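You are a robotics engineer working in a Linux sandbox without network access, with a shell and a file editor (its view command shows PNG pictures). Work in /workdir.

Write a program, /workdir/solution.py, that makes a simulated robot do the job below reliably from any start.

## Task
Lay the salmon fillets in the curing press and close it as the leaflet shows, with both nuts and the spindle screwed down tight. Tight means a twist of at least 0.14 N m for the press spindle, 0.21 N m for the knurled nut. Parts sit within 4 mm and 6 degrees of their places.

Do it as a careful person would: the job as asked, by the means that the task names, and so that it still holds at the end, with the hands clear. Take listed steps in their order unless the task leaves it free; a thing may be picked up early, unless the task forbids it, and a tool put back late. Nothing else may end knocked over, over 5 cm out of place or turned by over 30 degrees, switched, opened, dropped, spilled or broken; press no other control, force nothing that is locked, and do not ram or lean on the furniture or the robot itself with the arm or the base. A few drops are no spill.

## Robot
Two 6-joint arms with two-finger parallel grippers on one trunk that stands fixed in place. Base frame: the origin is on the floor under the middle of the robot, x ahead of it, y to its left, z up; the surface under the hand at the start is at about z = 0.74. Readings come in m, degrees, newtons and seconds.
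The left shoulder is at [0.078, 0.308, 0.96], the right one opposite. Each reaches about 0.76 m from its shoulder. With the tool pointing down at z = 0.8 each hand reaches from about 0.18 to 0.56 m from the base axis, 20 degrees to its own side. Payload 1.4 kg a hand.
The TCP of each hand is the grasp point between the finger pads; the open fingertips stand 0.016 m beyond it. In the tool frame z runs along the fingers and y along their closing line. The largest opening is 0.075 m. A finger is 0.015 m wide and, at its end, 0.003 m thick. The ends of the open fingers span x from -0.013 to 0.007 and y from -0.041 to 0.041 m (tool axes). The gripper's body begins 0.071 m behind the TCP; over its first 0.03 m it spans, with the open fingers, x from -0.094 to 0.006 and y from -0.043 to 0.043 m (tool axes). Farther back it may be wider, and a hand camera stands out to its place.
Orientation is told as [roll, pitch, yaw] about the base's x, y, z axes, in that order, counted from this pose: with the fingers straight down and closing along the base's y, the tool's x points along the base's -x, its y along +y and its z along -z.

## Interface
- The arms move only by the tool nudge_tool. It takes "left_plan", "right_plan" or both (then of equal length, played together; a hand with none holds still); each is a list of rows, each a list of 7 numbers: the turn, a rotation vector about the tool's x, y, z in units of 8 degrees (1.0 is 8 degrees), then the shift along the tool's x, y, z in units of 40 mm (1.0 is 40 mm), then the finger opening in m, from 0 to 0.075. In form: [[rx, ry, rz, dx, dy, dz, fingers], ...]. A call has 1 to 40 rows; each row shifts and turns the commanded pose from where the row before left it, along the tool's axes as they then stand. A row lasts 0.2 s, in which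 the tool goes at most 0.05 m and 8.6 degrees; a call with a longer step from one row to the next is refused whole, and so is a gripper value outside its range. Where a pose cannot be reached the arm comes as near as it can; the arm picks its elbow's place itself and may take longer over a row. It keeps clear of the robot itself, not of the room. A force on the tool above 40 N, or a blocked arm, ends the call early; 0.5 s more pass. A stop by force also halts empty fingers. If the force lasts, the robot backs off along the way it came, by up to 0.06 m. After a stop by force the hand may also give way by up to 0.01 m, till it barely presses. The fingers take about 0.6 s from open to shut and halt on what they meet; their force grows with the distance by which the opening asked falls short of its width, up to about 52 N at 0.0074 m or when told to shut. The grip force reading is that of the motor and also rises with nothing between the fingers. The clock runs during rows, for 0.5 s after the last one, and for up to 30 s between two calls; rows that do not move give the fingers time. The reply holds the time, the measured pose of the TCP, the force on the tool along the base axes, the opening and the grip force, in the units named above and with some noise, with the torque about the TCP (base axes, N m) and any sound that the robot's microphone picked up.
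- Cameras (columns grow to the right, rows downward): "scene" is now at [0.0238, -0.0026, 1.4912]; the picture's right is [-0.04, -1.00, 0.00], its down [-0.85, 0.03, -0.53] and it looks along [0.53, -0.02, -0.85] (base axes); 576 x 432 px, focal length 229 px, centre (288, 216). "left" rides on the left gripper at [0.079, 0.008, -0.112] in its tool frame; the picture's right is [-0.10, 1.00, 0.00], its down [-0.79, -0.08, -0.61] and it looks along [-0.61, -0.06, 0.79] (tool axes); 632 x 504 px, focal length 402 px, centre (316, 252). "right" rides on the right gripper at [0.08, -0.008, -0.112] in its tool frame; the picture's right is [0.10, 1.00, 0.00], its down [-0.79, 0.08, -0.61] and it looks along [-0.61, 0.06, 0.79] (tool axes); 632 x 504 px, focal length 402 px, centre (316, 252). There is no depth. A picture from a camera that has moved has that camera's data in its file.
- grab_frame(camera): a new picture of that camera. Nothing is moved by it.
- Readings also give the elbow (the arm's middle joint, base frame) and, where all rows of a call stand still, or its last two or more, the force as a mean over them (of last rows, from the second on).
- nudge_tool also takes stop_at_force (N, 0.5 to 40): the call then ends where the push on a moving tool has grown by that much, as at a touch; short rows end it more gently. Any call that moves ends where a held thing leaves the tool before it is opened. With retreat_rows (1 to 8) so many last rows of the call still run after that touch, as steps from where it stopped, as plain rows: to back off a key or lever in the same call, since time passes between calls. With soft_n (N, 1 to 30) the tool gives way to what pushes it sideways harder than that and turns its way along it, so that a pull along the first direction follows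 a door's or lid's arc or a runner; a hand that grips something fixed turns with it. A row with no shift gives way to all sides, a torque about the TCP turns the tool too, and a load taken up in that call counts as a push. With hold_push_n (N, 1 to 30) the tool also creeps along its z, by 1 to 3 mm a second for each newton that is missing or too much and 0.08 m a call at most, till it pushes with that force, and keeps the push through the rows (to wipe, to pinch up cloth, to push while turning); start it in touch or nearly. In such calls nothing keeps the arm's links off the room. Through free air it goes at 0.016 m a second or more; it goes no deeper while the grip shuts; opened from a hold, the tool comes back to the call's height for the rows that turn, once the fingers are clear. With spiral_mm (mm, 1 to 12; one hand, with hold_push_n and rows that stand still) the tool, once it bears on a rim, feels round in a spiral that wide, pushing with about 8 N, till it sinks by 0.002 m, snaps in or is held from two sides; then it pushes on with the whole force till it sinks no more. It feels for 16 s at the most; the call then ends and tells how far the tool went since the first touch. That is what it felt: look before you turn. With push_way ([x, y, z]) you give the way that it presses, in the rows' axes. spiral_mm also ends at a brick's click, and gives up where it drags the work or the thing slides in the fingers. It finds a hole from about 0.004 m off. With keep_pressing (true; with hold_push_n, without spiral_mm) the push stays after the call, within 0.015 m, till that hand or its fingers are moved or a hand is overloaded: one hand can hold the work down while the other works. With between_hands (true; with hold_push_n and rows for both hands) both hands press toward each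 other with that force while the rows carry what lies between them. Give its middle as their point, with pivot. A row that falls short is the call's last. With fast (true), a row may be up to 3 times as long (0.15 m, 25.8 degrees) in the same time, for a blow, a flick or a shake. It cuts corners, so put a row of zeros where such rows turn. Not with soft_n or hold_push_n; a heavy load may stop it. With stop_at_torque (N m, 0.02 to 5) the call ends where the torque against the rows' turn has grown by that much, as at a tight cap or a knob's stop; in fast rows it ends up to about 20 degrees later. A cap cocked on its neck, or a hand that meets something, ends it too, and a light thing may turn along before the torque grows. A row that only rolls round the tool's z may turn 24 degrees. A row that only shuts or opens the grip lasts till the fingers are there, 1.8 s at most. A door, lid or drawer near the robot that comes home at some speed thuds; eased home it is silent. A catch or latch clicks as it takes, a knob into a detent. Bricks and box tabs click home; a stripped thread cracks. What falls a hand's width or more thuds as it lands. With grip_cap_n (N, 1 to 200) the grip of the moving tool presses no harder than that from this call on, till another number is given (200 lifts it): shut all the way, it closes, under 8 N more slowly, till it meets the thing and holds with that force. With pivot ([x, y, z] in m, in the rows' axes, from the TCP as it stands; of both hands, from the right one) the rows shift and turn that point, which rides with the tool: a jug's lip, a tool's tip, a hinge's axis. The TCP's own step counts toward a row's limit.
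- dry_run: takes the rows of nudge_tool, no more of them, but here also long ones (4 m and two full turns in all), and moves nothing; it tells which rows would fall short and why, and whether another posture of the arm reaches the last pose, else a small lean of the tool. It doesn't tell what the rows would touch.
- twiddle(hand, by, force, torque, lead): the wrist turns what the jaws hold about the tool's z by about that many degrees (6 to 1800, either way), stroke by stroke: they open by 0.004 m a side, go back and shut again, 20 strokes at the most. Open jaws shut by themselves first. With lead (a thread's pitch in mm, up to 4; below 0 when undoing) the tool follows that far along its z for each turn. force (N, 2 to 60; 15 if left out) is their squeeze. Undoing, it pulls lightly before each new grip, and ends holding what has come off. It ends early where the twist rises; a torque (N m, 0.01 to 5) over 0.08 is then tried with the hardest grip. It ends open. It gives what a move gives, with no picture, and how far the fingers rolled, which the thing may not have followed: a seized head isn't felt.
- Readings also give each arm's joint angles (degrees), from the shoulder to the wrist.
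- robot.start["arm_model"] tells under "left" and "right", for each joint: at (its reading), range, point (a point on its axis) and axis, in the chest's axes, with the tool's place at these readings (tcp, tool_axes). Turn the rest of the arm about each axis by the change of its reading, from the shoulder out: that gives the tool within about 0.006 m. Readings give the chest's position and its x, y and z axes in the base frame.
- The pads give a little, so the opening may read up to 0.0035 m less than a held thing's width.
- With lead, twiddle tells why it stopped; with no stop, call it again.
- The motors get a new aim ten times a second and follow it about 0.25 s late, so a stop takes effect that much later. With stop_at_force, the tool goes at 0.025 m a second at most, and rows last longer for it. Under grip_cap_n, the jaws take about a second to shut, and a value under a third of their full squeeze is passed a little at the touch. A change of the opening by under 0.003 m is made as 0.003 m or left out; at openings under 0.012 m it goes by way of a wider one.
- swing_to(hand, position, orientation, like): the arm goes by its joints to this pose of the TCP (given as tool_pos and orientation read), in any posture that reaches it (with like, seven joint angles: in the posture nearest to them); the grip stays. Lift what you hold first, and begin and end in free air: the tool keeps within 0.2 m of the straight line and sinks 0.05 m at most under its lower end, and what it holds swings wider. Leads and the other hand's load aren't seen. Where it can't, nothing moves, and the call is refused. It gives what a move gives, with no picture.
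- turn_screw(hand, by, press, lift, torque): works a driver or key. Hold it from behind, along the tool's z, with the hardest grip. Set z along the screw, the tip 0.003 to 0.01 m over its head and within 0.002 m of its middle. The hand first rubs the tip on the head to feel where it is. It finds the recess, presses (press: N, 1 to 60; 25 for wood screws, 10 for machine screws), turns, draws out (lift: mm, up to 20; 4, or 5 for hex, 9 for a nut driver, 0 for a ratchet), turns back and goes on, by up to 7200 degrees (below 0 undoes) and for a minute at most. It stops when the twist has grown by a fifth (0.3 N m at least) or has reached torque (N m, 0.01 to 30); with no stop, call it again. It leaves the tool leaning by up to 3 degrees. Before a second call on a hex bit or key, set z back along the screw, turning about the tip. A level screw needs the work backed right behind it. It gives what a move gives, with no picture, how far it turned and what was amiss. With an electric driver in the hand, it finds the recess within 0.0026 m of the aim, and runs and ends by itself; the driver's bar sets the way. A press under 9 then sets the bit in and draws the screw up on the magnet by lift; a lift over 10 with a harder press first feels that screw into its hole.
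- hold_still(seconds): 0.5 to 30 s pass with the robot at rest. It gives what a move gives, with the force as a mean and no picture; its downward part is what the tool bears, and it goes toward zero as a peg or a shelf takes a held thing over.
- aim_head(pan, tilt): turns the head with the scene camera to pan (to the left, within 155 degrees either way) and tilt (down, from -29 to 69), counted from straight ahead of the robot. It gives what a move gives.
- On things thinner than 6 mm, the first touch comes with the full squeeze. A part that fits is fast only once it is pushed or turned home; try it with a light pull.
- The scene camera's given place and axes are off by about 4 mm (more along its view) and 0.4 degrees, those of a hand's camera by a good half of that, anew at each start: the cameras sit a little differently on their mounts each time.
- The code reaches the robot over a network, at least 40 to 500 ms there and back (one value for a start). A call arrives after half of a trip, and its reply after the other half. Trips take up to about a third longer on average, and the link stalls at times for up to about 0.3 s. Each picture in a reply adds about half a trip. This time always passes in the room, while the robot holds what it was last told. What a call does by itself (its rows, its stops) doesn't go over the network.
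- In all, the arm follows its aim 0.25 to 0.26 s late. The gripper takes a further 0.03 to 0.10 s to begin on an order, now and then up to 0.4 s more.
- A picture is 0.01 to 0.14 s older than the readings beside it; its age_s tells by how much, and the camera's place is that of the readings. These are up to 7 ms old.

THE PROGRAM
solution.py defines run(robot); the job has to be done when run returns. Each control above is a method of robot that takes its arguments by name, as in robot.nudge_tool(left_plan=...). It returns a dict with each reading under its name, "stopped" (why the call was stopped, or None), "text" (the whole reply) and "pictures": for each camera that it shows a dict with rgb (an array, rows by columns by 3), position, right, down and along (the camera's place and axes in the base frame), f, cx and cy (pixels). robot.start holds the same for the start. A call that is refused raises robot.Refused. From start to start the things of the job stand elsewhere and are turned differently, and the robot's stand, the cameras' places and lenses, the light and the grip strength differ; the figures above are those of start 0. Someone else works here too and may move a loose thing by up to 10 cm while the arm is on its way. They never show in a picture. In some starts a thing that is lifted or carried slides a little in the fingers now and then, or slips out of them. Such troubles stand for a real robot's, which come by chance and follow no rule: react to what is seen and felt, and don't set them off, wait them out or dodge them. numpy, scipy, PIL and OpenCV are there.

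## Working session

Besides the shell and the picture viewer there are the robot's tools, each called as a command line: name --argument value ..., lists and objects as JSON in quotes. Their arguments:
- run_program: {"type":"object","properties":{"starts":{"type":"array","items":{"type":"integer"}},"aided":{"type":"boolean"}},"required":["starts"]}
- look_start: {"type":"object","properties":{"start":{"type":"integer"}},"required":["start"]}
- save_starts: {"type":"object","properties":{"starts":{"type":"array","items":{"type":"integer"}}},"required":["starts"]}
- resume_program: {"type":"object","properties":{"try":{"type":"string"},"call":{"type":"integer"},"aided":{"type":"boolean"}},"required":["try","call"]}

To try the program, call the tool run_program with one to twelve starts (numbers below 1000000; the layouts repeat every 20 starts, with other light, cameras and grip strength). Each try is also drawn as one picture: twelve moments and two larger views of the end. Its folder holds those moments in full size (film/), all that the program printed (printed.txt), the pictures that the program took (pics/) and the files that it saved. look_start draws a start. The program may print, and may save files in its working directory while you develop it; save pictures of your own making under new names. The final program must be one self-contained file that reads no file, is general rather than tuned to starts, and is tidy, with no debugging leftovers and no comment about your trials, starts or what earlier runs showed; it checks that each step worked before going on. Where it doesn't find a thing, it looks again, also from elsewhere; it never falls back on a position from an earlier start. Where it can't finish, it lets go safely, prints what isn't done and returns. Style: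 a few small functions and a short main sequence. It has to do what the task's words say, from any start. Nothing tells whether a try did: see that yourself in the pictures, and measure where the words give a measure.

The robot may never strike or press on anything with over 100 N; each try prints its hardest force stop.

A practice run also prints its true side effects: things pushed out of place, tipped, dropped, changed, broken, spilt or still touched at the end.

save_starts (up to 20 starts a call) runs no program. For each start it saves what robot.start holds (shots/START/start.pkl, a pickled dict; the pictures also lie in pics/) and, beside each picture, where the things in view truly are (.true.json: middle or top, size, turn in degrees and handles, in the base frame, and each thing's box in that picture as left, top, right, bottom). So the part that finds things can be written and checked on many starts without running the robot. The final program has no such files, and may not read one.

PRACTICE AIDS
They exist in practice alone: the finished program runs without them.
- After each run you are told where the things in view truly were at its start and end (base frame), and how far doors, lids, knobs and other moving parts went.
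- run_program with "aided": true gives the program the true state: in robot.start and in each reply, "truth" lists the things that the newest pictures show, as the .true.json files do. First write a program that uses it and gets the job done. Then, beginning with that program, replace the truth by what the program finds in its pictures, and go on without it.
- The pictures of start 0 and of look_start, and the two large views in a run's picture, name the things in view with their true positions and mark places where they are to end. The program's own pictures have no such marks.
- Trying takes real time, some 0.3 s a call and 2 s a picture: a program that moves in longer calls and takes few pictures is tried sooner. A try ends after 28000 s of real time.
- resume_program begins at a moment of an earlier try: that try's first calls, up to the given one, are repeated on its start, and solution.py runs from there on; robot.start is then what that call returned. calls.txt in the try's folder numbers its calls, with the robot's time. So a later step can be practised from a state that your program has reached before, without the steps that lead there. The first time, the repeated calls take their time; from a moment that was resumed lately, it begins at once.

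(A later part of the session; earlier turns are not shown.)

View /workdir/pics/a.png

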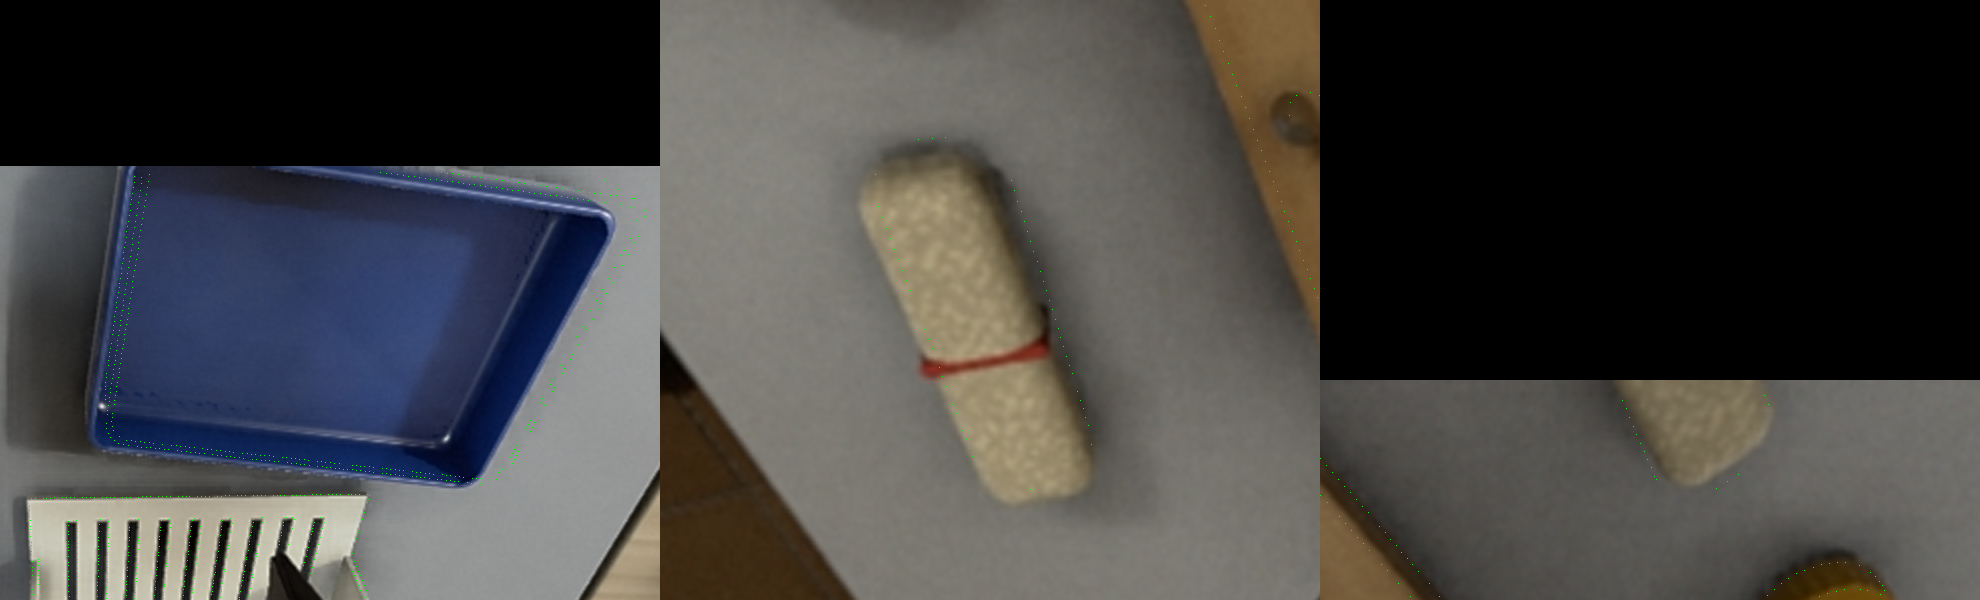

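```bash
cd /workdir && ls && wc -l src/*.py && cat src/a_geom.py src/b_see.py
```

```text
base.py
build.sh
calib.pkl
dev.py
dims.py
ed.py
finger.pkl
kin.py
lib.py
main0.py
mont.py
mount.pkl
o1.txt
o2.txt
pics
runs
shots
solution.py
src
src_v1
src_v2
start0
surv.pkl
t1.py
t10.py
t11.py
t12.py
t13.py
t14.py
t15.py
t16.py
t17.py
t18.py
t19.py
t2.py
t20.py
t21.py
t3.py
t4.py
t5.py
t6.py
t7.py
t8.py
t9.py
tr.py
vis.py
x1.py
x2.py
x3.py
x4.py
x5.py
  237 src/a_geom.py
  229 src/b_see.py
  128 src/c_arm.py
  196 src/d_world.py
  105 src/e_move.py
  277 src/f_plan.py
  136 src/g_cell.py
  138 src/h_skill.py
   53 src/m_main.py
 1499 total
"""Packs the curing press as its leaflet shows and screws it down.

Every part has a small solid model. Its outline is fitted in the pictures, and one Kalman filter keeps the
parts' poses together with the arms' own errors. Grips and paths are chosen by reach and clearance.
Poses are 4x4 matrices in the base frame, lengths are metres (mm in the tables) and angles degrees.
"""
import collections
import copy
import functools
import itertools

import cv2
import numpy as np
from numpy.linalg import inv, norm, solve
from scipy.spatial.transform import Rotation

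TABLE = .74
UP = np.array([0, 0, 1.])
DOWNWARD = np.diag([-1., 1., -1., 1.])


class Trouble(Exception):
    """A step did not work."""


# ---------------------------------------------------------------- poses

def frame(R=np.eye(3), p=(0, 0, 0)):
    T = np.eye(4)
    T[:3, :3], T[:3, 3] = R, p
    return T


def shift(x=0., y=0., z=0.):
    return frame(p=(x, y, z))


def spin(axis, degrees):
    T = np.eye(4)
    i, j = {'x': (1, 2), 'y': (2, 0), 'z': (0, 1)}[axis]
    T[i, i] = T[j, j] = np.cos(np.radians(degrees))
    T[j, i] = np.sin(np.radians(degrees))
    T[i, j] = -T[j, i]
    return T


def twist(x):
    """The pose for a shift x[:3] and a rotation vector x[3:] in radians."""
    return frame(cv2.Rodrigues(np.array(x[3:], float))[0], x[:3])


def untwist(T):
    return np.r_[T[:3, 3], Rotation.from_matrix(T[:3, :3]).as_rotvec()]


def adjoint(T):
    R = T[:3, :3]
    return np.block([[R, np.cross(T[:3, 3], R.T).T], [0 * R, R]])


def apply(T, points):
    return np.asarray(points) @ T[:3, :3].T + T[:3, 3]


def heading(v):
    return np.degrees(np.arctan2(v[1], v[0]))


def wrap(degrees, period=360):
    return (degrees + period / 2) % period - period / 2


def lean(T):
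    return np.degrees(np.arccos(np.clip(T[2, 2], -1, 1)))


def level(T, z):
    """T set flat at the height z."""
    return shift(T[0, 3], T[1, 3], z) @ spin('z', heading(T[:3, 0]))


def between(A, B, steps):
    """Even steps from A, left out, to B."""
    x = untwist(inv(A) @ B)
    return [A @ twist(x * i / steps) for i in range(1, steps + 1)]


def hand_pose(p, azimuth, tilt, roll=0.):
    """The tool at p, leaning from straight down by tilt toward the azimuth, and rolled about itself."""
    return shift(*p) @ spin('z', azimuth) @ spin('y', -tilt) @ spin('z', roll) @ DOWNWARD


def spread(mm, degrees):
    """Standard deviations of a pose."""
    return np.r_[np.ones(3) * mm / 1000, np.radians(np.ones(3) * degrees)]


# ---------------------------------------------------------------- models of the parts

def slab(a, b, z0, z1, marks, r=0., x=0., y=0.):
    """An a by b prism with corners rounded by r. Its marks: s solid, t top rim, b bottom rim, v sides,
    h rim of a hole, o only the outline shows, r all edges are rounded by r, k six lobes."""
    return np.array([x, y, a / 2, b / 2, r, z0, z1]) / 1000, marks


def drum(d, z0, z1, marks, x=0., y=0.):
    return slab(d, d, z0, z1, marks, d / 2, x, y)


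def contour(x, y, a, b, r):
    arc = np.linspace(0, np.pi / 2, 8 if r else 1)
    corners = np.array([[1, 1], [-1, 1], [-1, -1], [1, -1]]) * [a - r, b - r] + [x, y]
    points = np.vstack([c + r * np.c_[np.cos(arc + k * np.pi / 2), np.sin(arc + k * np.pi / 2)]
                        for k, c in enumerate(corners)])
    return points[norm(points - np.roll(points, 1, 0), axis=1) > 1e-6]


def edges_of(size, marks):
    """Rows of point, direction, the two faces' normals, whether it shows only as an outline, and its radius."""
    x, y, a, b, r, z0, z1 = size
    radius = r if 'r' in marks else 0.
    ring = contour(x, y, a - radius, b - radius, r - radius)
    if 'k' in marks:
        ring *= 1 + .07 * np.cos(6 * np.arctan2(ring[:, 1:], ring[:, :1]))
    z0, z1 = z0 + radius, z1 - radius
    sides = np.roll(ring, -1, 0) - ring
    normals = np.c_[sides[:, 1], -sides[:, 0], 0 * sides[:, 0]] / norm(sides, axis=1)[:, None]
    lines = []
    for p, side, n, before in zip(ring, sides, normals, np.roll(normals, 1, 0)):
        if 't' in marks or 'h' in marks:
            lines.append((np.r_[p, z1], np.r_[side, 0], UP, UP if 'h' in marks else n, 'o' in marks))
        if 'b' in marks:
            lines.append((np.r_[p, z0], np.r_[side, 0], -UP, n, 'o' in marks))
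        if 'v' in marks:
            lines.append((np.r_[p, z0], UP * (z1 - z0), before, n, r > 0))
    return [np.r_[p + d * (i + .5) / count, d / norm(d), n1, n2, smooth, radius]
            for p, d, n1, n2, smooth in lines for count in [max(1, round(norm(d) / .002))] for i in range(count)]


def faces_of(size):
    """The planes that bound a solid, with a sphere round it."""
    x, y, a, b, r, z0, z1 = size
    angles = np.arange(0, 2 * np.pi, np.pi / (10 if r else 2))
    n = np.c_[np.cos(angles), np.sin(angles), 0 * angles]
    offsets = n[:, :2] @ [x, y] + abs(n[:, :2]) @ [a - r, b - r] + r
    return (np.vstack([n, UP, -UP]), np.r_[offsets, z1, -z0],
            np.array([x, y, (z0 + z1) / 2]), norm([a, b, (z1 - z0) / 2]))


def skin_of(size, step):
    """Points on a solid's top, bottom and sides."""
    x, y, a, b, r, z0, z1 = size
    axes = [np.linspace(lo, hi, 2 + int((hi - lo) / step)) for lo, hi in ((-a, a), (-b, b), (z0, z1))]
    points = np.array(list(itertools.product(*axes)))
    points = points[(abs(points[:, 0]) == a) | (abs(points[:, 1]) == b) | np.isin(points[:, 2], (z0, z1))]
    core = np.clip(points[:, :2], [r - a, r - b], [a - r, b - r])
    out = points[:, :2] - core
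    points[:, :2] = core + out * np.minimum(1, r / (norm(out, axis=1, keepdims=True) + 1e-9)) + [x, y]
    return points


class Kind:
    """A sort of part: its colour, its model and how rough that is (mm), the turn after which it looks the
    same (0 if round), and the ways in which it can lie on the table."""

    def __init__(self, name, colour, pieces, period=180, rough=.15, rests=(np.eye(4),)):
        self.name, self.colour, self.period, self.rough, self.rests = name, colour, period, rough, rests
        self.body, self.pieces = pieces[0][0], pieces
        self.height, self.bears = max(size[6] for size, _ in pieces), self.body[2] > .04
        self.edges = np.array([row for piece in pieces for row in edges_of(*piece)])
        self.solids = np.array([size for size, marks in pieces if 's' in marks])
        self.faces = [faces_of(size) for size in self.solids]
        self.radius = max(norm(centre) + r for _, _, centre, r in self.faces)
        self.skin = np.vstack([skin_of(size, max(.01, self.radius / 15)) for size in self.solids])
        self.box = (self.skin.max(0) + self.skin.min(0)) / 2, np.ptp(self.skin, axis=0) / 2

    def stances(self):
        """The poses in which it may lie at a spot."""
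        step = np.clip(.7 / self.radius, 4, 15)
        return [spin('z', turn) @ rest for rest in self.rests
                for turn in np.arange(0, 360 if lean(rest) else self.period or 1, step)
                if self is not LEAFLET or abs(wrap(turn)) < 15]

    def distance(self, points):
        """Signed distance of points in the part's frame from the part."""
        x, y, a, b, r, z0, z1 = self.solids.T[:, :, None]
        dx, dy = abs(points[:, 0] - x) - a + r, abs(points[:, 1] - y) - b + r
        flat = np.hypot(np.maximum(dx, 0), np.maximum(dy, 0)) + np.minimum(np.maximum(dx, dy), 0) - r
        dz = np.maximum(points[:, 2] - z1, z0 - points[:, 2])
        return (np.hypot(np.maximum(flat, 0), np.maximum(dz, 0)) + np.minimum(np.maximum(flat, dz), 0)).min(0)

    def hides(self, eye, points):
        """Which points the part hides from the eye, all in the part's frame."""
        hidden = np.zeros(len(points), bool)
        length = norm(points - eye, axis=1)
        rays = (points - eye) / length[:, None]
        for normals, offsets, centre, radius in self.faces:
            k = np.flatnonzero(norm(centre - eye) ** 2 - (rays @ (centre - eye)) ** 2 < radius ** 2)
            slope = rays[k] @ normals.T + 1e-12
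            t = (offsets - .0003 - normals @ eye) / slope
            enter, leave = np.where(slope < 0, t, 0).max(1), np.where(slope > 0, t, 9).min(1)
            hidden[k] |= enter < np.minimum(leave, length[k] - .0005)
        return hidden


ENDS = (-1, 1)
STUD_X = 118
BASE = Kind('press base', 'wood', [
    slab(280, 150, 3.6, 24, 'stbvr', 2.4),
    *(drum(17.9, 24, 128.2, 'stbv', s * STUD_X) for s in ENDS),
    *(drum(7.7, 128.2, 163, 'sv', s * STUD_X) for s in ENDS),
    *(drum(7.3, 24, 28, 'sbv', s * x, y) for s in ENDS for x, y in ((97.4, 0), (60, 64.5), (60, -64.5)))])
DISH = Kind('curing dish', 'blue', [
    slab(183.8, 117.4, .3, 35.8, 'tbv', 10.5), slab(179, 112.6, 0, 35.8, 'h', 9), slab(184, 118, 0, 4, 's', 11),
    *(slab(174, 2.4, 0, 35.7, 's', y=s * 57.5) for s in ENDS),
    *(slab(2.4, 108, 0, 35.7, 's', x=s * 90.7) for s in ENDS)], rough=.4)
RACK = Kind('drain rack', 'white', [
    slab(172.2, 106.3, 0, 8.3, 'st'), *(slab(5, 79.4, 0, 8.3, 'h', x=16 * i) for i in range(-4, 5)),
    *(slab(3, 32, 8.3, 58, 'stv', x=s * 84) for s in ENDS)])
SACHET = Kind('juniper sachet', 'linen', [slab(70, 22.3, -.3, 18.3, 'stbvor', 7.8)], rough=.4)
FILLET = Kind('salmon fillet', 'salmon', [slab(93, 47.7, -.2, 26.6, 'stbvor', 2.7)], rough=.6)
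LEMON = Kind('lemon slice', 'yellow', [drum(41.7, .3, 9.7, 'stbv')], 0, .25)
CUCUMBER = Kind('cucumber slice', 'green', [drum(40.9, .3, 9.8, 'stbv')], 0, .25)
PLATE = Kind('press plate', 'white', [slab(156, 103.8, .6, 7.4, 'stbv'), drum(27, 7.4, 25.9, 'stbv')])
CAP = Kind('thrust cap', 'steel', [drum(37.3, .2, 14.1, 'stbv')], 0)
BEAM = Kind('press beam', 'wood', [
    slab(272, 38.1, .4, 20, 'stbv'), drum(12.5, 0, 20, 'h'), *(drum(9, 0, 20, 'h', s * STUD_X) for s in ENDS)])
COLLAR = Kind('collar', 'red', [drum(27.7, 1, 8.9, 'stbv'), drum(8.8, 0, 8.9, 'h')], 0, .25)
NUT = Kind('knurled nut', 'brass', [drum(29.6, 5.1, 16.1, 'stbv'), drum(8.1, 0, 16.1, 'h'), drum(16, 0, 5, 's')], 0)
LYING = shift(-.06, 0, .0058) @ spin('y', 74)
SPINDLE = Kind('press spindle', 'black', [
    drum(45, 60.2, 74, 'stbvok'), drum(21.3, 50.3, 60.2, 'sbvo'), drum(11, 0, 50.3, 'sbvo')], 60, .4, (LYING, np.eye(4)))
BLOCK = Kind('spindle block', 'wood', [slab(60, 60, 0, 33.8, 'stbv'), drum(13.3, 0, 33.8, 'h')], 90, .3)
BOARD = Kind('cutting board', 'blue salmon yellow green', [slab(260, 125, 0, 8, 'st', 3)], rough=1.2)
HAND = Kind('hand', 'black', [slab(104, 100, -240, -62, 's', x=-44), slab(60, 100, -62, 16, 's', x=-22),
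                              slab(95, 36, -130, -95, 's', x=47)])
LEAFLET = Kind('leaflet', 'white', [slab(297, 420, -4, 0, 'st', x=148.5)], 360, 6, (shift(z=.004) @ spin('y', -60),))


# ---------------------------------------------------------------- what is believed, and how surely

class Belief:
    """The joint covariance of everything that is estimated. Each node corrects itself by a slice of the state."""

    def __init__(self):
        self.nodes, self.cov = [], np.zeros((0, 0))

    def add(self, node, sigma):
        node.at = np.arange(len(sigma)) + len(self.cov)
        self.cov = np.pad(self.cov, (0, len(sigma)))
        self.nodes.append(node)
        self.loosen(node.at, sigma)

    def loosen(self, at, sigma, keep=0.):
        """Keeps only a share of what is known about these states."""
        self.cov[at] *= keep
        self.cov[:, at] *= keep
        self.cov[at, at] += (1 - keep ** 2) * np.square(sigma)

    def reset(self, node, sigma, axes=np.eye(3)):
        """Forgets what was known of a pose; its doubt is now sigma along these axes."""
        self.loosen(node.at, np.zeros(6))
        A = adjoint(frame(axes))
        self.cov[np.ix_(node.at, node.at)] = A @ np.diag(sigma ** 2) @ A.T

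    def widen(self, node, sigma):
        self.cov[node.at, node.at] += sigma ** 2

    def fuse(self, H, info, evidence):
        gain = self.cov @ H.T @ inv(np.eye(6) + info @ H @ self.cov @ H.T)
        step = gain @ evidence
        for node in self.nodes:
            node.correct(step[node.at])
        self.cov -= gain @ info @ H @ self.cov
        self.cov = (self.cov + self.cov.T) / 2


class Thing:
    """A part. While an arm holds it, its place counts from that arm's tool."""

    def __init__(self, kind, place):
        self.kind, self.place, self.holder, self.placed = kind, place, None, kind is BASE

    @property
    def loose(self):
        return not self.holder and not self.placed

    @property
    def pose(self):
        return self.holder.tool @ self.place if self.holder else self.place

    def correct(self, step):
        self.place = self.place @ twist(step)


class Head:
    """The scene camera."""
    SIGMA = spread((4, 4, 7), .4)

    def __init__(self, belief):
        self.name, self.error, self.told, self.white = 'scene', np.zeros(6), np.eye(4), None
        belief.add(self, self.SIGMA)

    @property
    def camera(self):
        return self.told @ twist(self.error)

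    def take_place(self, told):
        self.told = told

    def sensitivity(self):
        return adjoint(self.camera)

    def correct(self, step):
        self.error += step


# ---------------------------------------------------------------- pictures

class Sight:
    """What the camera of an arm or of the head has in view."""

    def __init__(self, picture, owner):
        self.owner, self.f, self.centre = owner, picture['f'], np.array([picture['cx'], picture['cy']]) - .5
        self.free = np.pad(np.ones(np.array(picture['rgb'].shape[:2]) - 6, np.uint8), 3)

    def pixels(self, points):
        """Where points in the camera's frame show."""
        return points[..., :2] / np.maximum(points[..., 2:], .01) * self.f + self.centre

    def project(self, points):
        """Where points of the room show."""
        return self.pixels(apply(inv(self.owner.camera), points))

    def sample(self, image, pixels):
        x, y = (np.clip(np.round(pixels[..., i]).astype(int), 0, image.shape[1 - i] - 1) for i in (0, 1))
        return image[y, x]

    def cover(self, points):
        """Masks a convex body, given in the camera's frame."""
        hull = cv2.convexHull(np.round(self.pixels(points)).astype(np.int32))
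        cv2.fillConvexPoly(self.free, hull, 0)
        cv2.polylines(self.free, [hull], True, 0, 6)

    def visible(self, points, things):
        """Which points of the room are in plain view."""
        camera = self.owner.camera
        local = apply(inv(camera), points)
        k = np.flatnonzero((local[:, 2] > .03) & (self.sample(self.free, self.pixels(local)) > 0))
        for thing in things:
            if len(k):
                back = inv(thing.pose)
                k = k[~thing.kind.hides(apply(back, camera[:3, 3]), apply(back, points[k]))]
        return k

    def outline(self, thing, things):
        """The thing's edge points in view and their directions, in its own frame."""
        pose, rows = thing.pose, thing.kind.edges
        C = inv(self.owner.camera) @ pose
        points, along, n1, n2 = (rows[:, i:i + 3] for i in (0, 3, 6, 9))
        rays = inv(C)[:3, 3] - points
        first, second = (rays * n1).sum(1) > 0, (rays * n2).sum(1) > 0
        out = np.where((first == second)[:, None], n1 + n2, np.cross(along, rays))
        out *= (np.sign((out * (n1 + n2)).sum(1)) / (norm(out, axis=1) + 1e-9))[:, None]
        points = points + out * rows[:, 13:]
        k = np.flatnonzero(np.where(rows[:, 12] > 0, first != second, first | second))
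        cells = np.round(self.pixels(apply(C, points[k])) / 2.5).astype(int) @ [1, 9999]
        k = k[np.unique(cells, return_index=True)[1]]
        if thing.kind is SPINDLE:
            k = k[~thing.kind.hides(inv(C)[:3, 3], (points + .0025 * out - rays)[k])]
        k = k[self.visible(apply(pose, points[k]), [t for t in things if t is not thing or not rows[0, 12]])]
        return points[k], along[k]

    def trace(self, points, along, C):
        """Pixels, normals, and how the edges move along their normals as the thing shifts and turns."""
        local = apply(C, points)
        pixels = self.pixels(local)
        tangent = self.pixels(local + 1e-4 * along @ C[:3, :3].T) - pixels
        n = tangent[:, ::-1] * [1, -1] / (norm(tangent, axis=1, keepdims=True) + 1e-9)
        g = self.f / local[:, 2:] * np.c_[n, -(n * local[:, :2]).sum(1) / local[:, 2]] @ C[:3, :3]
        return pixels, n, np.c_[g, np.cross(points, g)]

    def trust(self, thing, count):
        """The weight of an outline point. Neighbours err alike, so many of them tell no more than a dozen."""
        blur = thing.kind.rough / 1000 * self.f / norm(thing.pose[:3, 3] - self.owner.camera[:3, 3])
        return 12 / max(count, 40) / (.1 + blur ** 2)


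class View(Sight):
    """A picture."""

    def __init__(self, picture, owner):
        super().__init__(picture, owner)
        self.rgb, self.tints = picture['rgb'], None
        U, _, V = np.linalg.svd(np.c_[picture['right'], picture['down'], picture['along']])
        owner.take_place(frame(U @ V, picture['position']))
        smooth = cv2.GaussianBlur(self.rgb.astype(np.float32) + 25, (0, 0), .8)
        grey = smooth.mean(2, keepdims=True)
        self.image = grey + 2 * (smooth - grey)
        gx, gy = (cv2.Sobel(self.image, cv2.CV_32F, *o, scale=.125) / grey for o in ((1, 0), (0, 1)))
        xx, xy, yy = (gx * gx).mean(2), (gx * gy).mean(2), (gy * gy).mean(2)
        size = np.sqrt(xx + yy) + 1e-6
        self.grain = np.dstack([xx - yy, 2 * xy]) / (size * (size + .03))[..., None]

    def blank(self, image, things):
        """The image with the hand and these things wiped out."""
        image = image * self.free
        for thing in things:
            local = apply(inv(self.owner.camera) @ thing.pose, skin_of(thing.kind.body, .02))
            if (local[:, 2] > .03).any():
                cv2.fillConvexPoly(image, cv2.convexHull(self.pixels(local[local[:, 2] > .03]).round().astype(np.int32)), 0)
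        return image

    def edges(self, pixels, n, reach):
        """The offset along n to the likeliest edge, and its contrast."""
        d = np.arange(-reach - 1, reach + 1.01, .5)
        line = pixels[:, None] + n[:, None] * d[:, None]
        profile = sum(cv2.remap(self.image, (line + o * n[:, None, ::-1] * [1, -1]).astype(np.float32), None,
                                cv2.INTER_LINEAR, borderMode=cv2.BORDER_REPLICATE) for o in (-1, 0, 1))
        slope = np.sqrt(((profile[:, 2:] - profile[:, :-2]) ** 2).mean(2))
        peak = (slope[:, 1:-1] >= slope[:, 2:]) & (slope[:, 1:-1] > slope[:, :-2])
        contrast = peak * slope[:, 1:-1] / profile[:, 2:-2].mean(2)
        i, j = np.arange(len(n)), (np.sqrt(contrast) * np.exp(-(d[2:-2] / reach) ** 2)).argmax(1)
        a, b, c = slope[i, j], slope[i, j + 1], slope[i, j + 2]
        offset = d[j + 2] + .25 * (a - c) / np.minimum(a - 2 * b + c, -1e-9) * peak[i, j]
        return offset, contrast[i, j] * self.sample(self.free, pixels)

    def slide(self, points, along, C, cov, reach):
        """Tries likely poses and shifts in the picture; gives the pixels where the outline lies best on edges."""
        grain = cv2.GaussianBlur(self.grain * self.free[..., None], (0, 0), .8 + reach / 40)
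        grain = np.pad(grain, ((reach, reach), (reach, reach), (0, 0)))
        middle = self.pixels(apply(C, points)).mean(0)
        far = np.hypot(*np.ogrid[-reach:reach + 1, -reach:reach + 1]) / reach
        draws = np.random.default_rng(0).multivariate_normal(np.zeros(6), cov, min(reach, 40), check_valid='ignore')
        best = (-np.inf, None)
        for error in [np.zeros(6), *draws]:
            pixels, n, _ = self.trace(points, along, C @ twist(error))
            pixels += middle - pixels.mean(0)
            k = np.flatnonzero(self.sample(self.free, pixels))[::1 + len(n) // 150]
            score = np.zeros(far.shape)
            for (x, y), (a, b) in zip(np.round(pixels[k]).astype(int), n[k]):
                score += grain[y:y + 2 * reach + 1, x:x + 2 * reach + 1] @ np.float32([a * a - b * b, 2 * a * b])
            score = score / (len(k) + 1) - .06 * far ** 2
            if score.max() > best[0]:
                best = score.max(), pixels + np.unravel_index(score.argmax(), score.shape)[::-1] - reach
        return best[1]

    def fit(self, points, along, C, cov):
        """Fits an outline whose pose C is off by cov. Gives the error of C, the fit's information matrix and
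        evidence vector, and the share of the outline that lies on edges."""
        prior, error = inv(cov), np.zeros(6)
        J = self.trace(points, along, C)[2]
        doubt = np.sqrt(((J @ cov) * J).sum(1).max())
        if doubt > 1.2:
            goal = self.slide(points, along, C, cov, int(min(3 * doubt + 2, 90)))
            for _ in range(3):
                pixels, n, J = self.trace(points, along, C @ twist(error))
                error += solve(J.T @ J + prior, J.T @ ((goal - pixels) * n).sum(1) - prior @ error)
        for reach in (8, 8, 6, 5, 4, 3, 3, 2, 2)[0 if doubt > 12 else 3 if doubt > 3 else 5:]:
            pixels, n, J = self.trace(points, along, C @ twist(error))
            offset, contrast = self.edges(pixels, n, reach)
            weight = np.minimum(contrast / .06, 1) ** 2 / (1 + (offset / (.4 * reach)) ** 2) ** 2
            info = J.T @ (J * weight[:, None])
            evidence = J.T @ (weight * offset) + info @ error
            error = solve(info + prior, evidence)
        return error, info, evidence, np.mean(np.minimum(contrast / .03, 1) ** 2 * (abs(offset) < 1.2))
```

```bash
cd /workdir && cat src/c_arm.py src/d_world.py
```

```text
# ---------------------------------------------------------------- the arms

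JOINT_RANGE = np.array([[-148, -88, 2, -88, 2, -118.], [173, 118, 175, 88, 178, 118.]])
MOUNTS = {'left': twist([.08, .0089, -.1116, -.4961, -.5473, 1.6017]),
          'right': twist([.0798, -.0078, -.1115, -.5331, -.4835, 1.4154])}
OPEN = .075
FINGER_Z = np.array([16, 12, 6, 0, -8, -20, -32, -44, -56, -71.])
FINGER_THICK = np.array([2.75, 3.5, 4.5, 5.6, 6.9, 11.2, 16.3, 21.2, 25.8, 30])
FINGER_BACK = np.array([-3, -7.6, -13.4, -18.5, -25.5, -36.3, -47.5, -58, -72, -92])


def finger(width, side):
    """The four corners of each section of a finger, in the tool's frame."""
    inner = .15 + np.maximum(0, -FINGER_Z) * .065
    corners = ((6.8, FINGER_THICK), (6.8, inner), (FINGER_BACK, inner), (FINGER_BACK, .7 * inner + .3 * FINGER_THICK))
    return np.stack([np.c_[x + 0 * y, side * (y + 500 * width), FINGER_Z] for x, y in corners], 1) / 1000


class Chain:
    """An arm's kinematics, with the errors between what its motors read and where its hand is:
    joint offsets, sag under its weight, a shift and turn of the whole arm, and a rest that fades as it moves."""
    REST = spread(.7, .17)
    SIGMA = np.r_[np.radians([.7, .7, .7, 3, 3, 3]), np.radians([.1, .15, .7, 1]), spread(9, .6), REST]

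    def __init__(self, name, belief):
        belief.add(self, self.SIGMA)
        self.belief, self.name, self.side, self.white = belief, name, 1 if name == 'left' else -1, None
        self.error, self.mount = np.zeros(len(self.SIGMA)), MOUNTS[name]
        self.shoulder = np.array([.06, .3 * self.side, .96])
        self.q, self.width = np.zeros(6), OPEN

    def links(self, q):
        s = self.side
        steps = (shift(*self.shoulder) @ spin('z', -s * q[0]), shift(.02) @ spin('y', q[1]),
                 shift(z=.264) @ spin('y', q[2] - 90), shift(.245, 0, .06) @ spin('y', q[3] - 90),
                 shift(z=-.074) @ spin('x', s * (q[4] - 90)), spin('z', s * q[5]), shift(-.044, 0, -.1663) @ DOWNWARD)
        return np.array(list(itertools.accumulate(steps, np.matmul)))

    def axes(self, links):
        """Each joint's motion as a twist about the origin, in columns."""
        a = links[range(6), :3, [2, 1, 1, 1, 0, 2]] * np.array([-1, 1, 1, 1, 1, 1])[:, None]
        a[[0, 4, 5]] *= self.side
        return np.c_[np.cross(links[:6, :3, 3], a), a].T

    def solve(self, T):
        """The joint angles that read as T, and the reach to spare."""
        wrist = apply(T, [-.044, 0, -.1663]) - self.shoulder
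        azimuth = heading(wrist)
        M = spin('z', -azimuth) @ T @ DOWNWARD
        pitch, yaw, roll = np.arctan2(M[0, 2], M[2, 2]), -np.arcsin(M[1, 2]), np.arctan2(M[1, 0], M[1, 1])
        out, up = norm(wrist[:2]) - .02 + .074 * np.sin(pitch), wrist[2] + .074 * np.cos(pitch)
        upper, fore, span = .264, np.hypot(.245, .06), np.hypot(out, up)
        bend = np.arccos(np.clip((span ** 2 - upper ** 2 - fore ** 2) / (2 * upper * fore), -1, 1))
        q1 = np.arctan2(out, up) - np.arctan2(fore * np.sin(bend), upper + fore * np.cos(bend))
        q2 = bend + np.arctan2(.06, .245)
        q = np.degrees([0, q1, q2, pitch + np.pi - q1 - q2, np.pi / 2 + self.side * yaw, self.side * roll])
        q[0] = -self.side * azimuth
        return q, upper + fore - span

    def weight(self, q):
        """The torque of the arm's weight on the shoulder, elbow and first two wrist joints."""
        links = self.links(q)
        p = links[:, :3, 3]
        centres = np.array([(p[1] + p[2]) / 2, (p[2] + p[3]) / 2, (p[3] + p[4]) / 2, p[4] * .55 + p[6] * .45])
        forces = np.outer([1.3, 1, .45, 1.1], -9.8 * UP)
        loads = np.cumsum(np.c_[forces, np.cross(centres, forces)][::-1], 0)[::-1]
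        return (self.axes(links)[:, 1:5].T * loads).sum(1)

    def slack(self, q):
        return np.degrees(self.error[:6] + np.r_[0, self.error[6:10] * self.weight(q), 0])

    def stance(self):
        return shift(*self.shoulder) @ twist(self.error[10:16]) @ shift(*-self.shoulder)

    def true_pose(self, q):
        return self.stance() @ self.links(q + self.slack(q))[6] @ twist(self.error[16:])

    def joints(self, T):
        """The readings at which the tool truly is at T, or None if it cannot get there."""
        q, spare = self.solve(inv(self.stance()) @ T @ twist(-self.error[16:]))
        if spare < .002:
            return None
        q = q - self.slack(q - np.degrees(self.error[:6]))
        return q if q[2] > 22 and (q > JOINT_RANGE[0] + 2).all() and (q < JOINT_RANGE[1] - 2).all() else None

    @property
    def tool(self):
        return self.true_pose(self.q)

    @property
    def camera(self):
        return self.tool @ self.mount

    def take_place(self, told):
        self.q = self.solve(told @ inv(MOUNTS[self.name]))[0]

    def sensitivity(self):
        axes = self.axes(self.links(self.q + self.slack(self.q)))
        return np.c_[axes, axes[:, 1:5] * self.weight(self.q), adjoint(shift(*self.shoulder)), adjoint(self.tool)]

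    def correct(self, step):
        self.error += step

    def mask_hand(self, view):
        bodies = [np.vstack(pair) for side in ENDS for f in [finger(self.width, side)] for pair in zip(f, f[1:])]
        if view.owner is self:
            half = max(.046, self.width / 2 + .03)
            bodies.append([(.006, side * half, z) for side in ENDS for z in (-.0615, -.13)])
        else:
            bodies += [skin_of(size, 1) for size in HAND.solids[::2]]
        for body in bodies:
            points = apply(inv(view.owner.camera) @ self.tool, body)
            if points[:, 2].min() > .015:
                view.cover(points)

    def find_mount(self, view):
        """Where the camera truly sits, from the open fingers in its picture."""
        lines = [line for side in ENDS for f in [finger(OPEN, side)] for line in (f[:-1, 0], f[1:-2, 2], f[0, :2])]
        points = np.array([a + (b - a) * t for line in lines for a, b in zip(line, line[1:]) for t in np.arange(.06, 1, .125)])
        along = np.repeat([(b - a) / norm(b - a) for line in lines for a, b in zip(line, line[1:])], 8, 0)
        C = inv(MOUNTS[self.name])
        k = view.pixels(apply(C, points))[:, 1] < 365
        A = adjoint(MOUNTS[self.name])
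        error, _, _, match = view.fit(points[k], along[k], C, A @ np.diag(spread(2.2, .1) ** 2) @ A.T)
        self.mount = inv(C @ twist(error))
        return match


# ---------------------------------------------------------------- finding and following the parts

# Mean and spread of log(R/G), log(B/G) and log(G), counted from the table's grey.
COLOURS = {
    'table': ((0, -.01, -.1), (.03, .05, .3)), 'wood': ((.19, -.34, 0), (.05, .09, .35)),
    'blue': ((-.27, .6, -.5), (.15, .25, .5)), 'white': ((.015, -.07, .38), (.04, .05, .16)),
    'salmon': ((.7, -.78, -.35), (.2, .22, .4)), 'yellow': ((.1, -.8, .25), (.06, .25, .22)),
    'green': ((-.14, -.63, .2), (.09, .2, .45)), 'linen': ((.06, -.16, .15), (.04, .05, .17)),
    'red': ((.95, -.1, -.8), (.3, .2, .5)), 'black': ((0, -.05, -1.4), (.1, .12, .45)),
    'brass': ((.3, -1.05, -.35), (.12, .3, .45)), 'steel': ((.05, -.11, -.35), (.04, .07, .3))}
SLOPES = np.array([(s * np.cos(a), s * np.sin(a)) for s in np.arange(0, .45, .03) for a in np.arange(24) * np.pi / 12])


class World:
    """The parts as far as they are known, and a grid of places on the table."""

    def __init__(self):
        self.belief, self.things, self.rim = Belief(), [], None
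        self.grid = np.array([(x, y, TABLE) for x in np.arange(.2, .92, .004) for y in np.arange(-.7, .7, .004)])

    def of(self, kind):
        return [thing for thing in self.things if thing.kind is kind]

    def add(self, kind):
        thing = Thing(kind, shift(z=-1))
        self.belief.add(thing, np.ones(6))
        return thing

    def forget(self, thing):
        self.things = [other for other in self.things if other is not thing]

    def find_table(self, view):
        """Cuts the grid down to the table's top."""
        grey = view.sample(self.tint(view, 'table'), view.project(self.grid)) > .5
        grey = cv2.erode(grey.reshape(len(np.unique(self.grid[:, 0])), -1).astype(np.uint8), np.ones((3, 3)))
        _, labels, stats, _ = cv2.connectedComponentsWithStats(grey)
        large = 1 + np.flatnonzero(stats[1:, cv2.CC_STAT_AREA] > .1 * stats[1:, cv2.CC_STAT_AREA].max())
        box = cv2.boxPoints(cv2.minAreaRect(cv2.findNonZero(np.isin(labels, large).astype(np.uint8))))
        self.grid = self.grid[cv2.fillConvexPoly(0 * grey, box.round().astype(np.int32), 1).ravel() > 0]
        self.rim = cv2.convexHull(np.float32(self.grid[:, :2]))

    def ground(self, points, without=None):
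        """The height of whatever lies topmost at these places."""
        z = np.full(len(points), TABLE)
        for thing in self.things:
            if thing is not without and not thing.holder and lean(thing.pose) < 5 and thing.kind.bears:
                local = apply(inv(thing.pose), points)
                for x, y, a, b, _, _, top in thing.kind.solids[thing.kind.solids[:, 2:4].min(1) > .015]:
                    inside = (abs(local[:, 0] - x) < a) & (abs(local[:, 1] - y) < b)
                    z[inside] = np.maximum(z[inside], thing.pose[2, 3] + top)
        return z

    def rested(self, thing, T):
        """The pose that the thing takes when it is let down at T, and whether the ground there is uneven."""
        if lean(T) > 45 or thing.kind.radius > .08:
            return T, False
        foot = apply(level(T, 0), skin_of(thing.kind.body * [1, 1, 1, 1, 1, 0, 0], .003))
        ground = self.ground(foot, thing)
        heights = (ground - SLOPES @ (foot - T[:3, 3])[:, :2].T).max(1)
        best = np.argmin(heights + .002 * norm(SLOPES, axis=1))
        tipped = twist([0, 0, 0, SLOPES[best, 1], -SLOPES[best, 0], 0])
        return shift(T[0, 3], T[1, 3], heights[best]) @ tipped @ spin('z', heading(T[:3, 0])), np.ptp(ground) > .003

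    def lay(self, thing, T, mm, degrees):
        """Takes the thing to be lying at about T."""
        thing.place, uneven = self.rested(thing, T)
        z, tilt = (1.5, 6) if uneven else (1, 2) if lean(T) > 45 else (.5 if T[2, 3] > TABLE + .002 else .2, .25)
        self.belief.reset(thing, spread((mm, mm, z), (tilt, tilt, degrees)), thing.place[:3, :3].T)
        if thing.kind is SPINDLE:
            self.belief.cov[thing.at[5], thing.at[5]] = .1

    def attach(self, thing, arm, site):
        """The thing is now between the fingers, which draw the site to their middle and square it up."""
        held = inv(arm.tool) @ thing.pose @ site
        turn = np.cross(held[:3, 1], [0, 1, 0])
        held = shift(held[0, 3], 0, held[2, 3]) @ twist([0, 0, 0, *turn]) @ frame(held[:3, :3])
        thing.place, thing.holder, arm.load = held @ inv(site), arm, thing
        self.belief.reset(thing, spread(.5, 1))
        self.unsettle(thing, 1.5 + 15 * norm(turn), 6)

    def unrest(self, thing, mm, degrees):
        """The covariance of a slide and turn: about the pads if the thing is held, else on its ground."""
        if thing.holder:
            A, sigma = adjoint(inv(thing.place) @ shift(z=.008)), spread((mm, mm / 3, mm), (degrees / 3, degrees, degrees / 3))
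        else:
            A, sigma = adjoint(frame(thing.place[:3, :3].T)), spread((mm, mm, mm / 4), (degrees / 4, degrees / 4, degrees))
        return A @ np.diag(sigma ** 2) @ A.T

    def unsettle(self, thing, mm, degrees):
        self.belief.cov[np.ix_(thing.at, thing.at)] += self.unrest(thing, mm, degrees)

    def detach(self, thing):
        thing.place, thing.holder.load, thing.holder = thing.pose, None, None
        self.belief.reset(thing, spread((2, 2, 1.5), 2), thing.place[:3, :3].T)

    def coupling(self, view, thing):
        """How the thing's pose in the camera depends on the state."""
        H = np.zeros((6, len(self.belief.cov)))
        A = adjoint(inv(thing.pose))
        H[:, thing.at] = np.eye(6)
        H[:, view.owner.at] -= A @ view.owner.sensitivity()
        if thing.holder:
            H[:, thing.holder.at] += A @ thing.holder.sensitivity()
        return H

    def tint(self, view, colour):
        """Each pixel's likelihood of having that colour."""
        if view.tints is None:
            shade = np.log(cv2.GaussianBlur(view.rgb, (0, 0), .5).astype(np.float32) + 8)
            shade = shade @ np.float32([[1, 0, 0], [-1, -1, 1], [0, 1, 0]])
            bare = self.grid[::23][(abs(self.grid[::23, :2] - [.56, 0]) < [.24, .45]).all(1)]
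            bare = bare[view.visible(bare, self.things)]
            if view.owner.white is None or len(bare) > 250:
                view.owner.white = np.median(view.sample(shade, view.project(bare)), 0)
            odds = {name: (1 + (((shade - view.owner.white - np.float32(mean)) / np.float32(sd)) ** 2).sum(2) / 6) ** -5
                    for name, (mean, sd) in COLOURS.items()}
            total = sum(odds.values()) + .003
            view.tints = {name: p / total for name, p in odds.items()}
        return sum(view.tints[name] for name in colour.split())

    def match(self, view, thing, doubt=0):
        """Fits the thing in the view. Gives how well it fits, None if it is hidden, and the update called for."""
        points, along = view.outline(thing, self.things)
        if len(points) < 10:
            return None, None
        H, C = self.coupling(view, thing), inv(view.owner.camera) @ thing.pose
        cov = H @ self.belief.cov @ H.T + np.diag(spread(.1, .05) ** 2) + doubt
        _, info, evidence, share = view.fit(points, along, C, cov)
        floor = np.diag((thing.kind.rough / 1500 / np.repeat([1, thing.kind.radius], 3)) ** 2)
        weight = inv(np.eye(6) / view.trust(thing, len(points)) + info @ floor)
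        return share, (H, weight @ info, weight @ evidence)

    def measure(self, view, thing, least=.55):
        """Updates the belief from the thing's outline, which may have slid, if that fits. Gives how well it fits."""
        share, update = self.match(view, thing)
        if share is not None and share < .7 and thing.kind in SITES and len(view.outline(thing, self.things)[0]) > 50:
            other = self.match(view, thing, self.unrest(thing, 4, 8))
            if other[0] > max(share + .15, .65):
                self.unsettle(thing, 4, 8)
                share, update = other
        if share is not None and share > least:
            self.belief.fuse(*update)
        return share

    def review(self, view):
        """Measures the things in view, the plainest first. Gives how well each fits."""
        counts = {thing: len(view.outline(thing, self.things)[0]) / thing.kind.rough ** .5 for thing in self.things}
        shares = {thing: self.measure(view, thing) for thing in sorted(counts, key=counts.get)[::-1] if counts[thing]}
        return {thing: share for thing, share in shares.items() if share is not None}

    def places(self, view, thing, near):
        """Poses at which the picture has the thing's colour and not round it, best first."""
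        kind = thing.kind
        grid = self.grid if near is None else self.grid[norm(self.grid[:, :2] - near[:2], axis=1) < .14]
        grid = np.c_[grid[:, :2], self.ground(grid, thing)][::1 + 2 * (kind.radius > .08)]
        tint = view.blank(self.tint(view, kind.colour), [
            t for t in self.things if t is not thing and (t.kind.colour in kind.colour or t.kind is LEAFLET)])
        x, y, a, b, r, z0, z1 = kind.body
        z, gap = (z0 + z1) / 2, .005 + .4 * (z1 - z0)
        inner = np.random.default_rng(0).permutation(skin_of((x, y, .9 * a, .9 * b, .9 * r, z, z), a / 4))[:80]
        ring = skin_of((x, y, a + gap, b + gap, r + gap, z, z), a / 3)
        ring = np.unique(ring[kind.distance(ring) > .9 * gap], axis=0)
        found, stances = [], kind.stances()
        for T in stances:
            def seen(spots, points):
                return view.sample(tint, view.project(spots[:, None] + apply(T, points))).mean(1)
            spots = grid[seen(grid, inner[:6]) > .15]
            score = seen(spots, inner) - seen(spots, ring)
            for _ in range(1 + 6 // len(stances)):
                if score.max(initial=0) > .12:
                    spot = spots[score.argmax()]
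                    found.append((score.max(), shift(*spot) @ T))
                    score[norm(spots - spot, axis=1) < .012] = 0
        found.sort(key=lambda item: -item[0])
        return [item for item in found if item[0] > .5 * found[0][0]][:26 if kind is SPINDLE else 7]

    def find(self, view, thing, near=None):
        """Searches the picture for the thing, anywhere or near a place."""
        before, trials = (thing.place, self.belief.cov.copy()), []
        least = .4 if isinstance(view.owner, Head) else .68
        for score, T in self.places(view, thing, near):
            self.lay(thing, T, 4, 5)
            share, update = self.match(view, thing)
            if share and share > least and score + 1.5 * share > 1.2:
                trials.append(((score + 1.5 * share - 1) * len(view.outline(thing, self.things)[0]) ** .5, T, update))
        if not trials:
            thing.place, self.belief.cov = before
            return False
        _, T, update = max(trials, key=lambda trial: trial[0])
        self.lay(thing, T, 30, 10)
        self.belief.fuse(*update)
        self.unsettle(thing, 700 * norm(T[:3, 3] - view.owner.camera[:3, 3]) / view.f, 2)
        self.things += [thing] * (thing not in self.things)
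        return True
```

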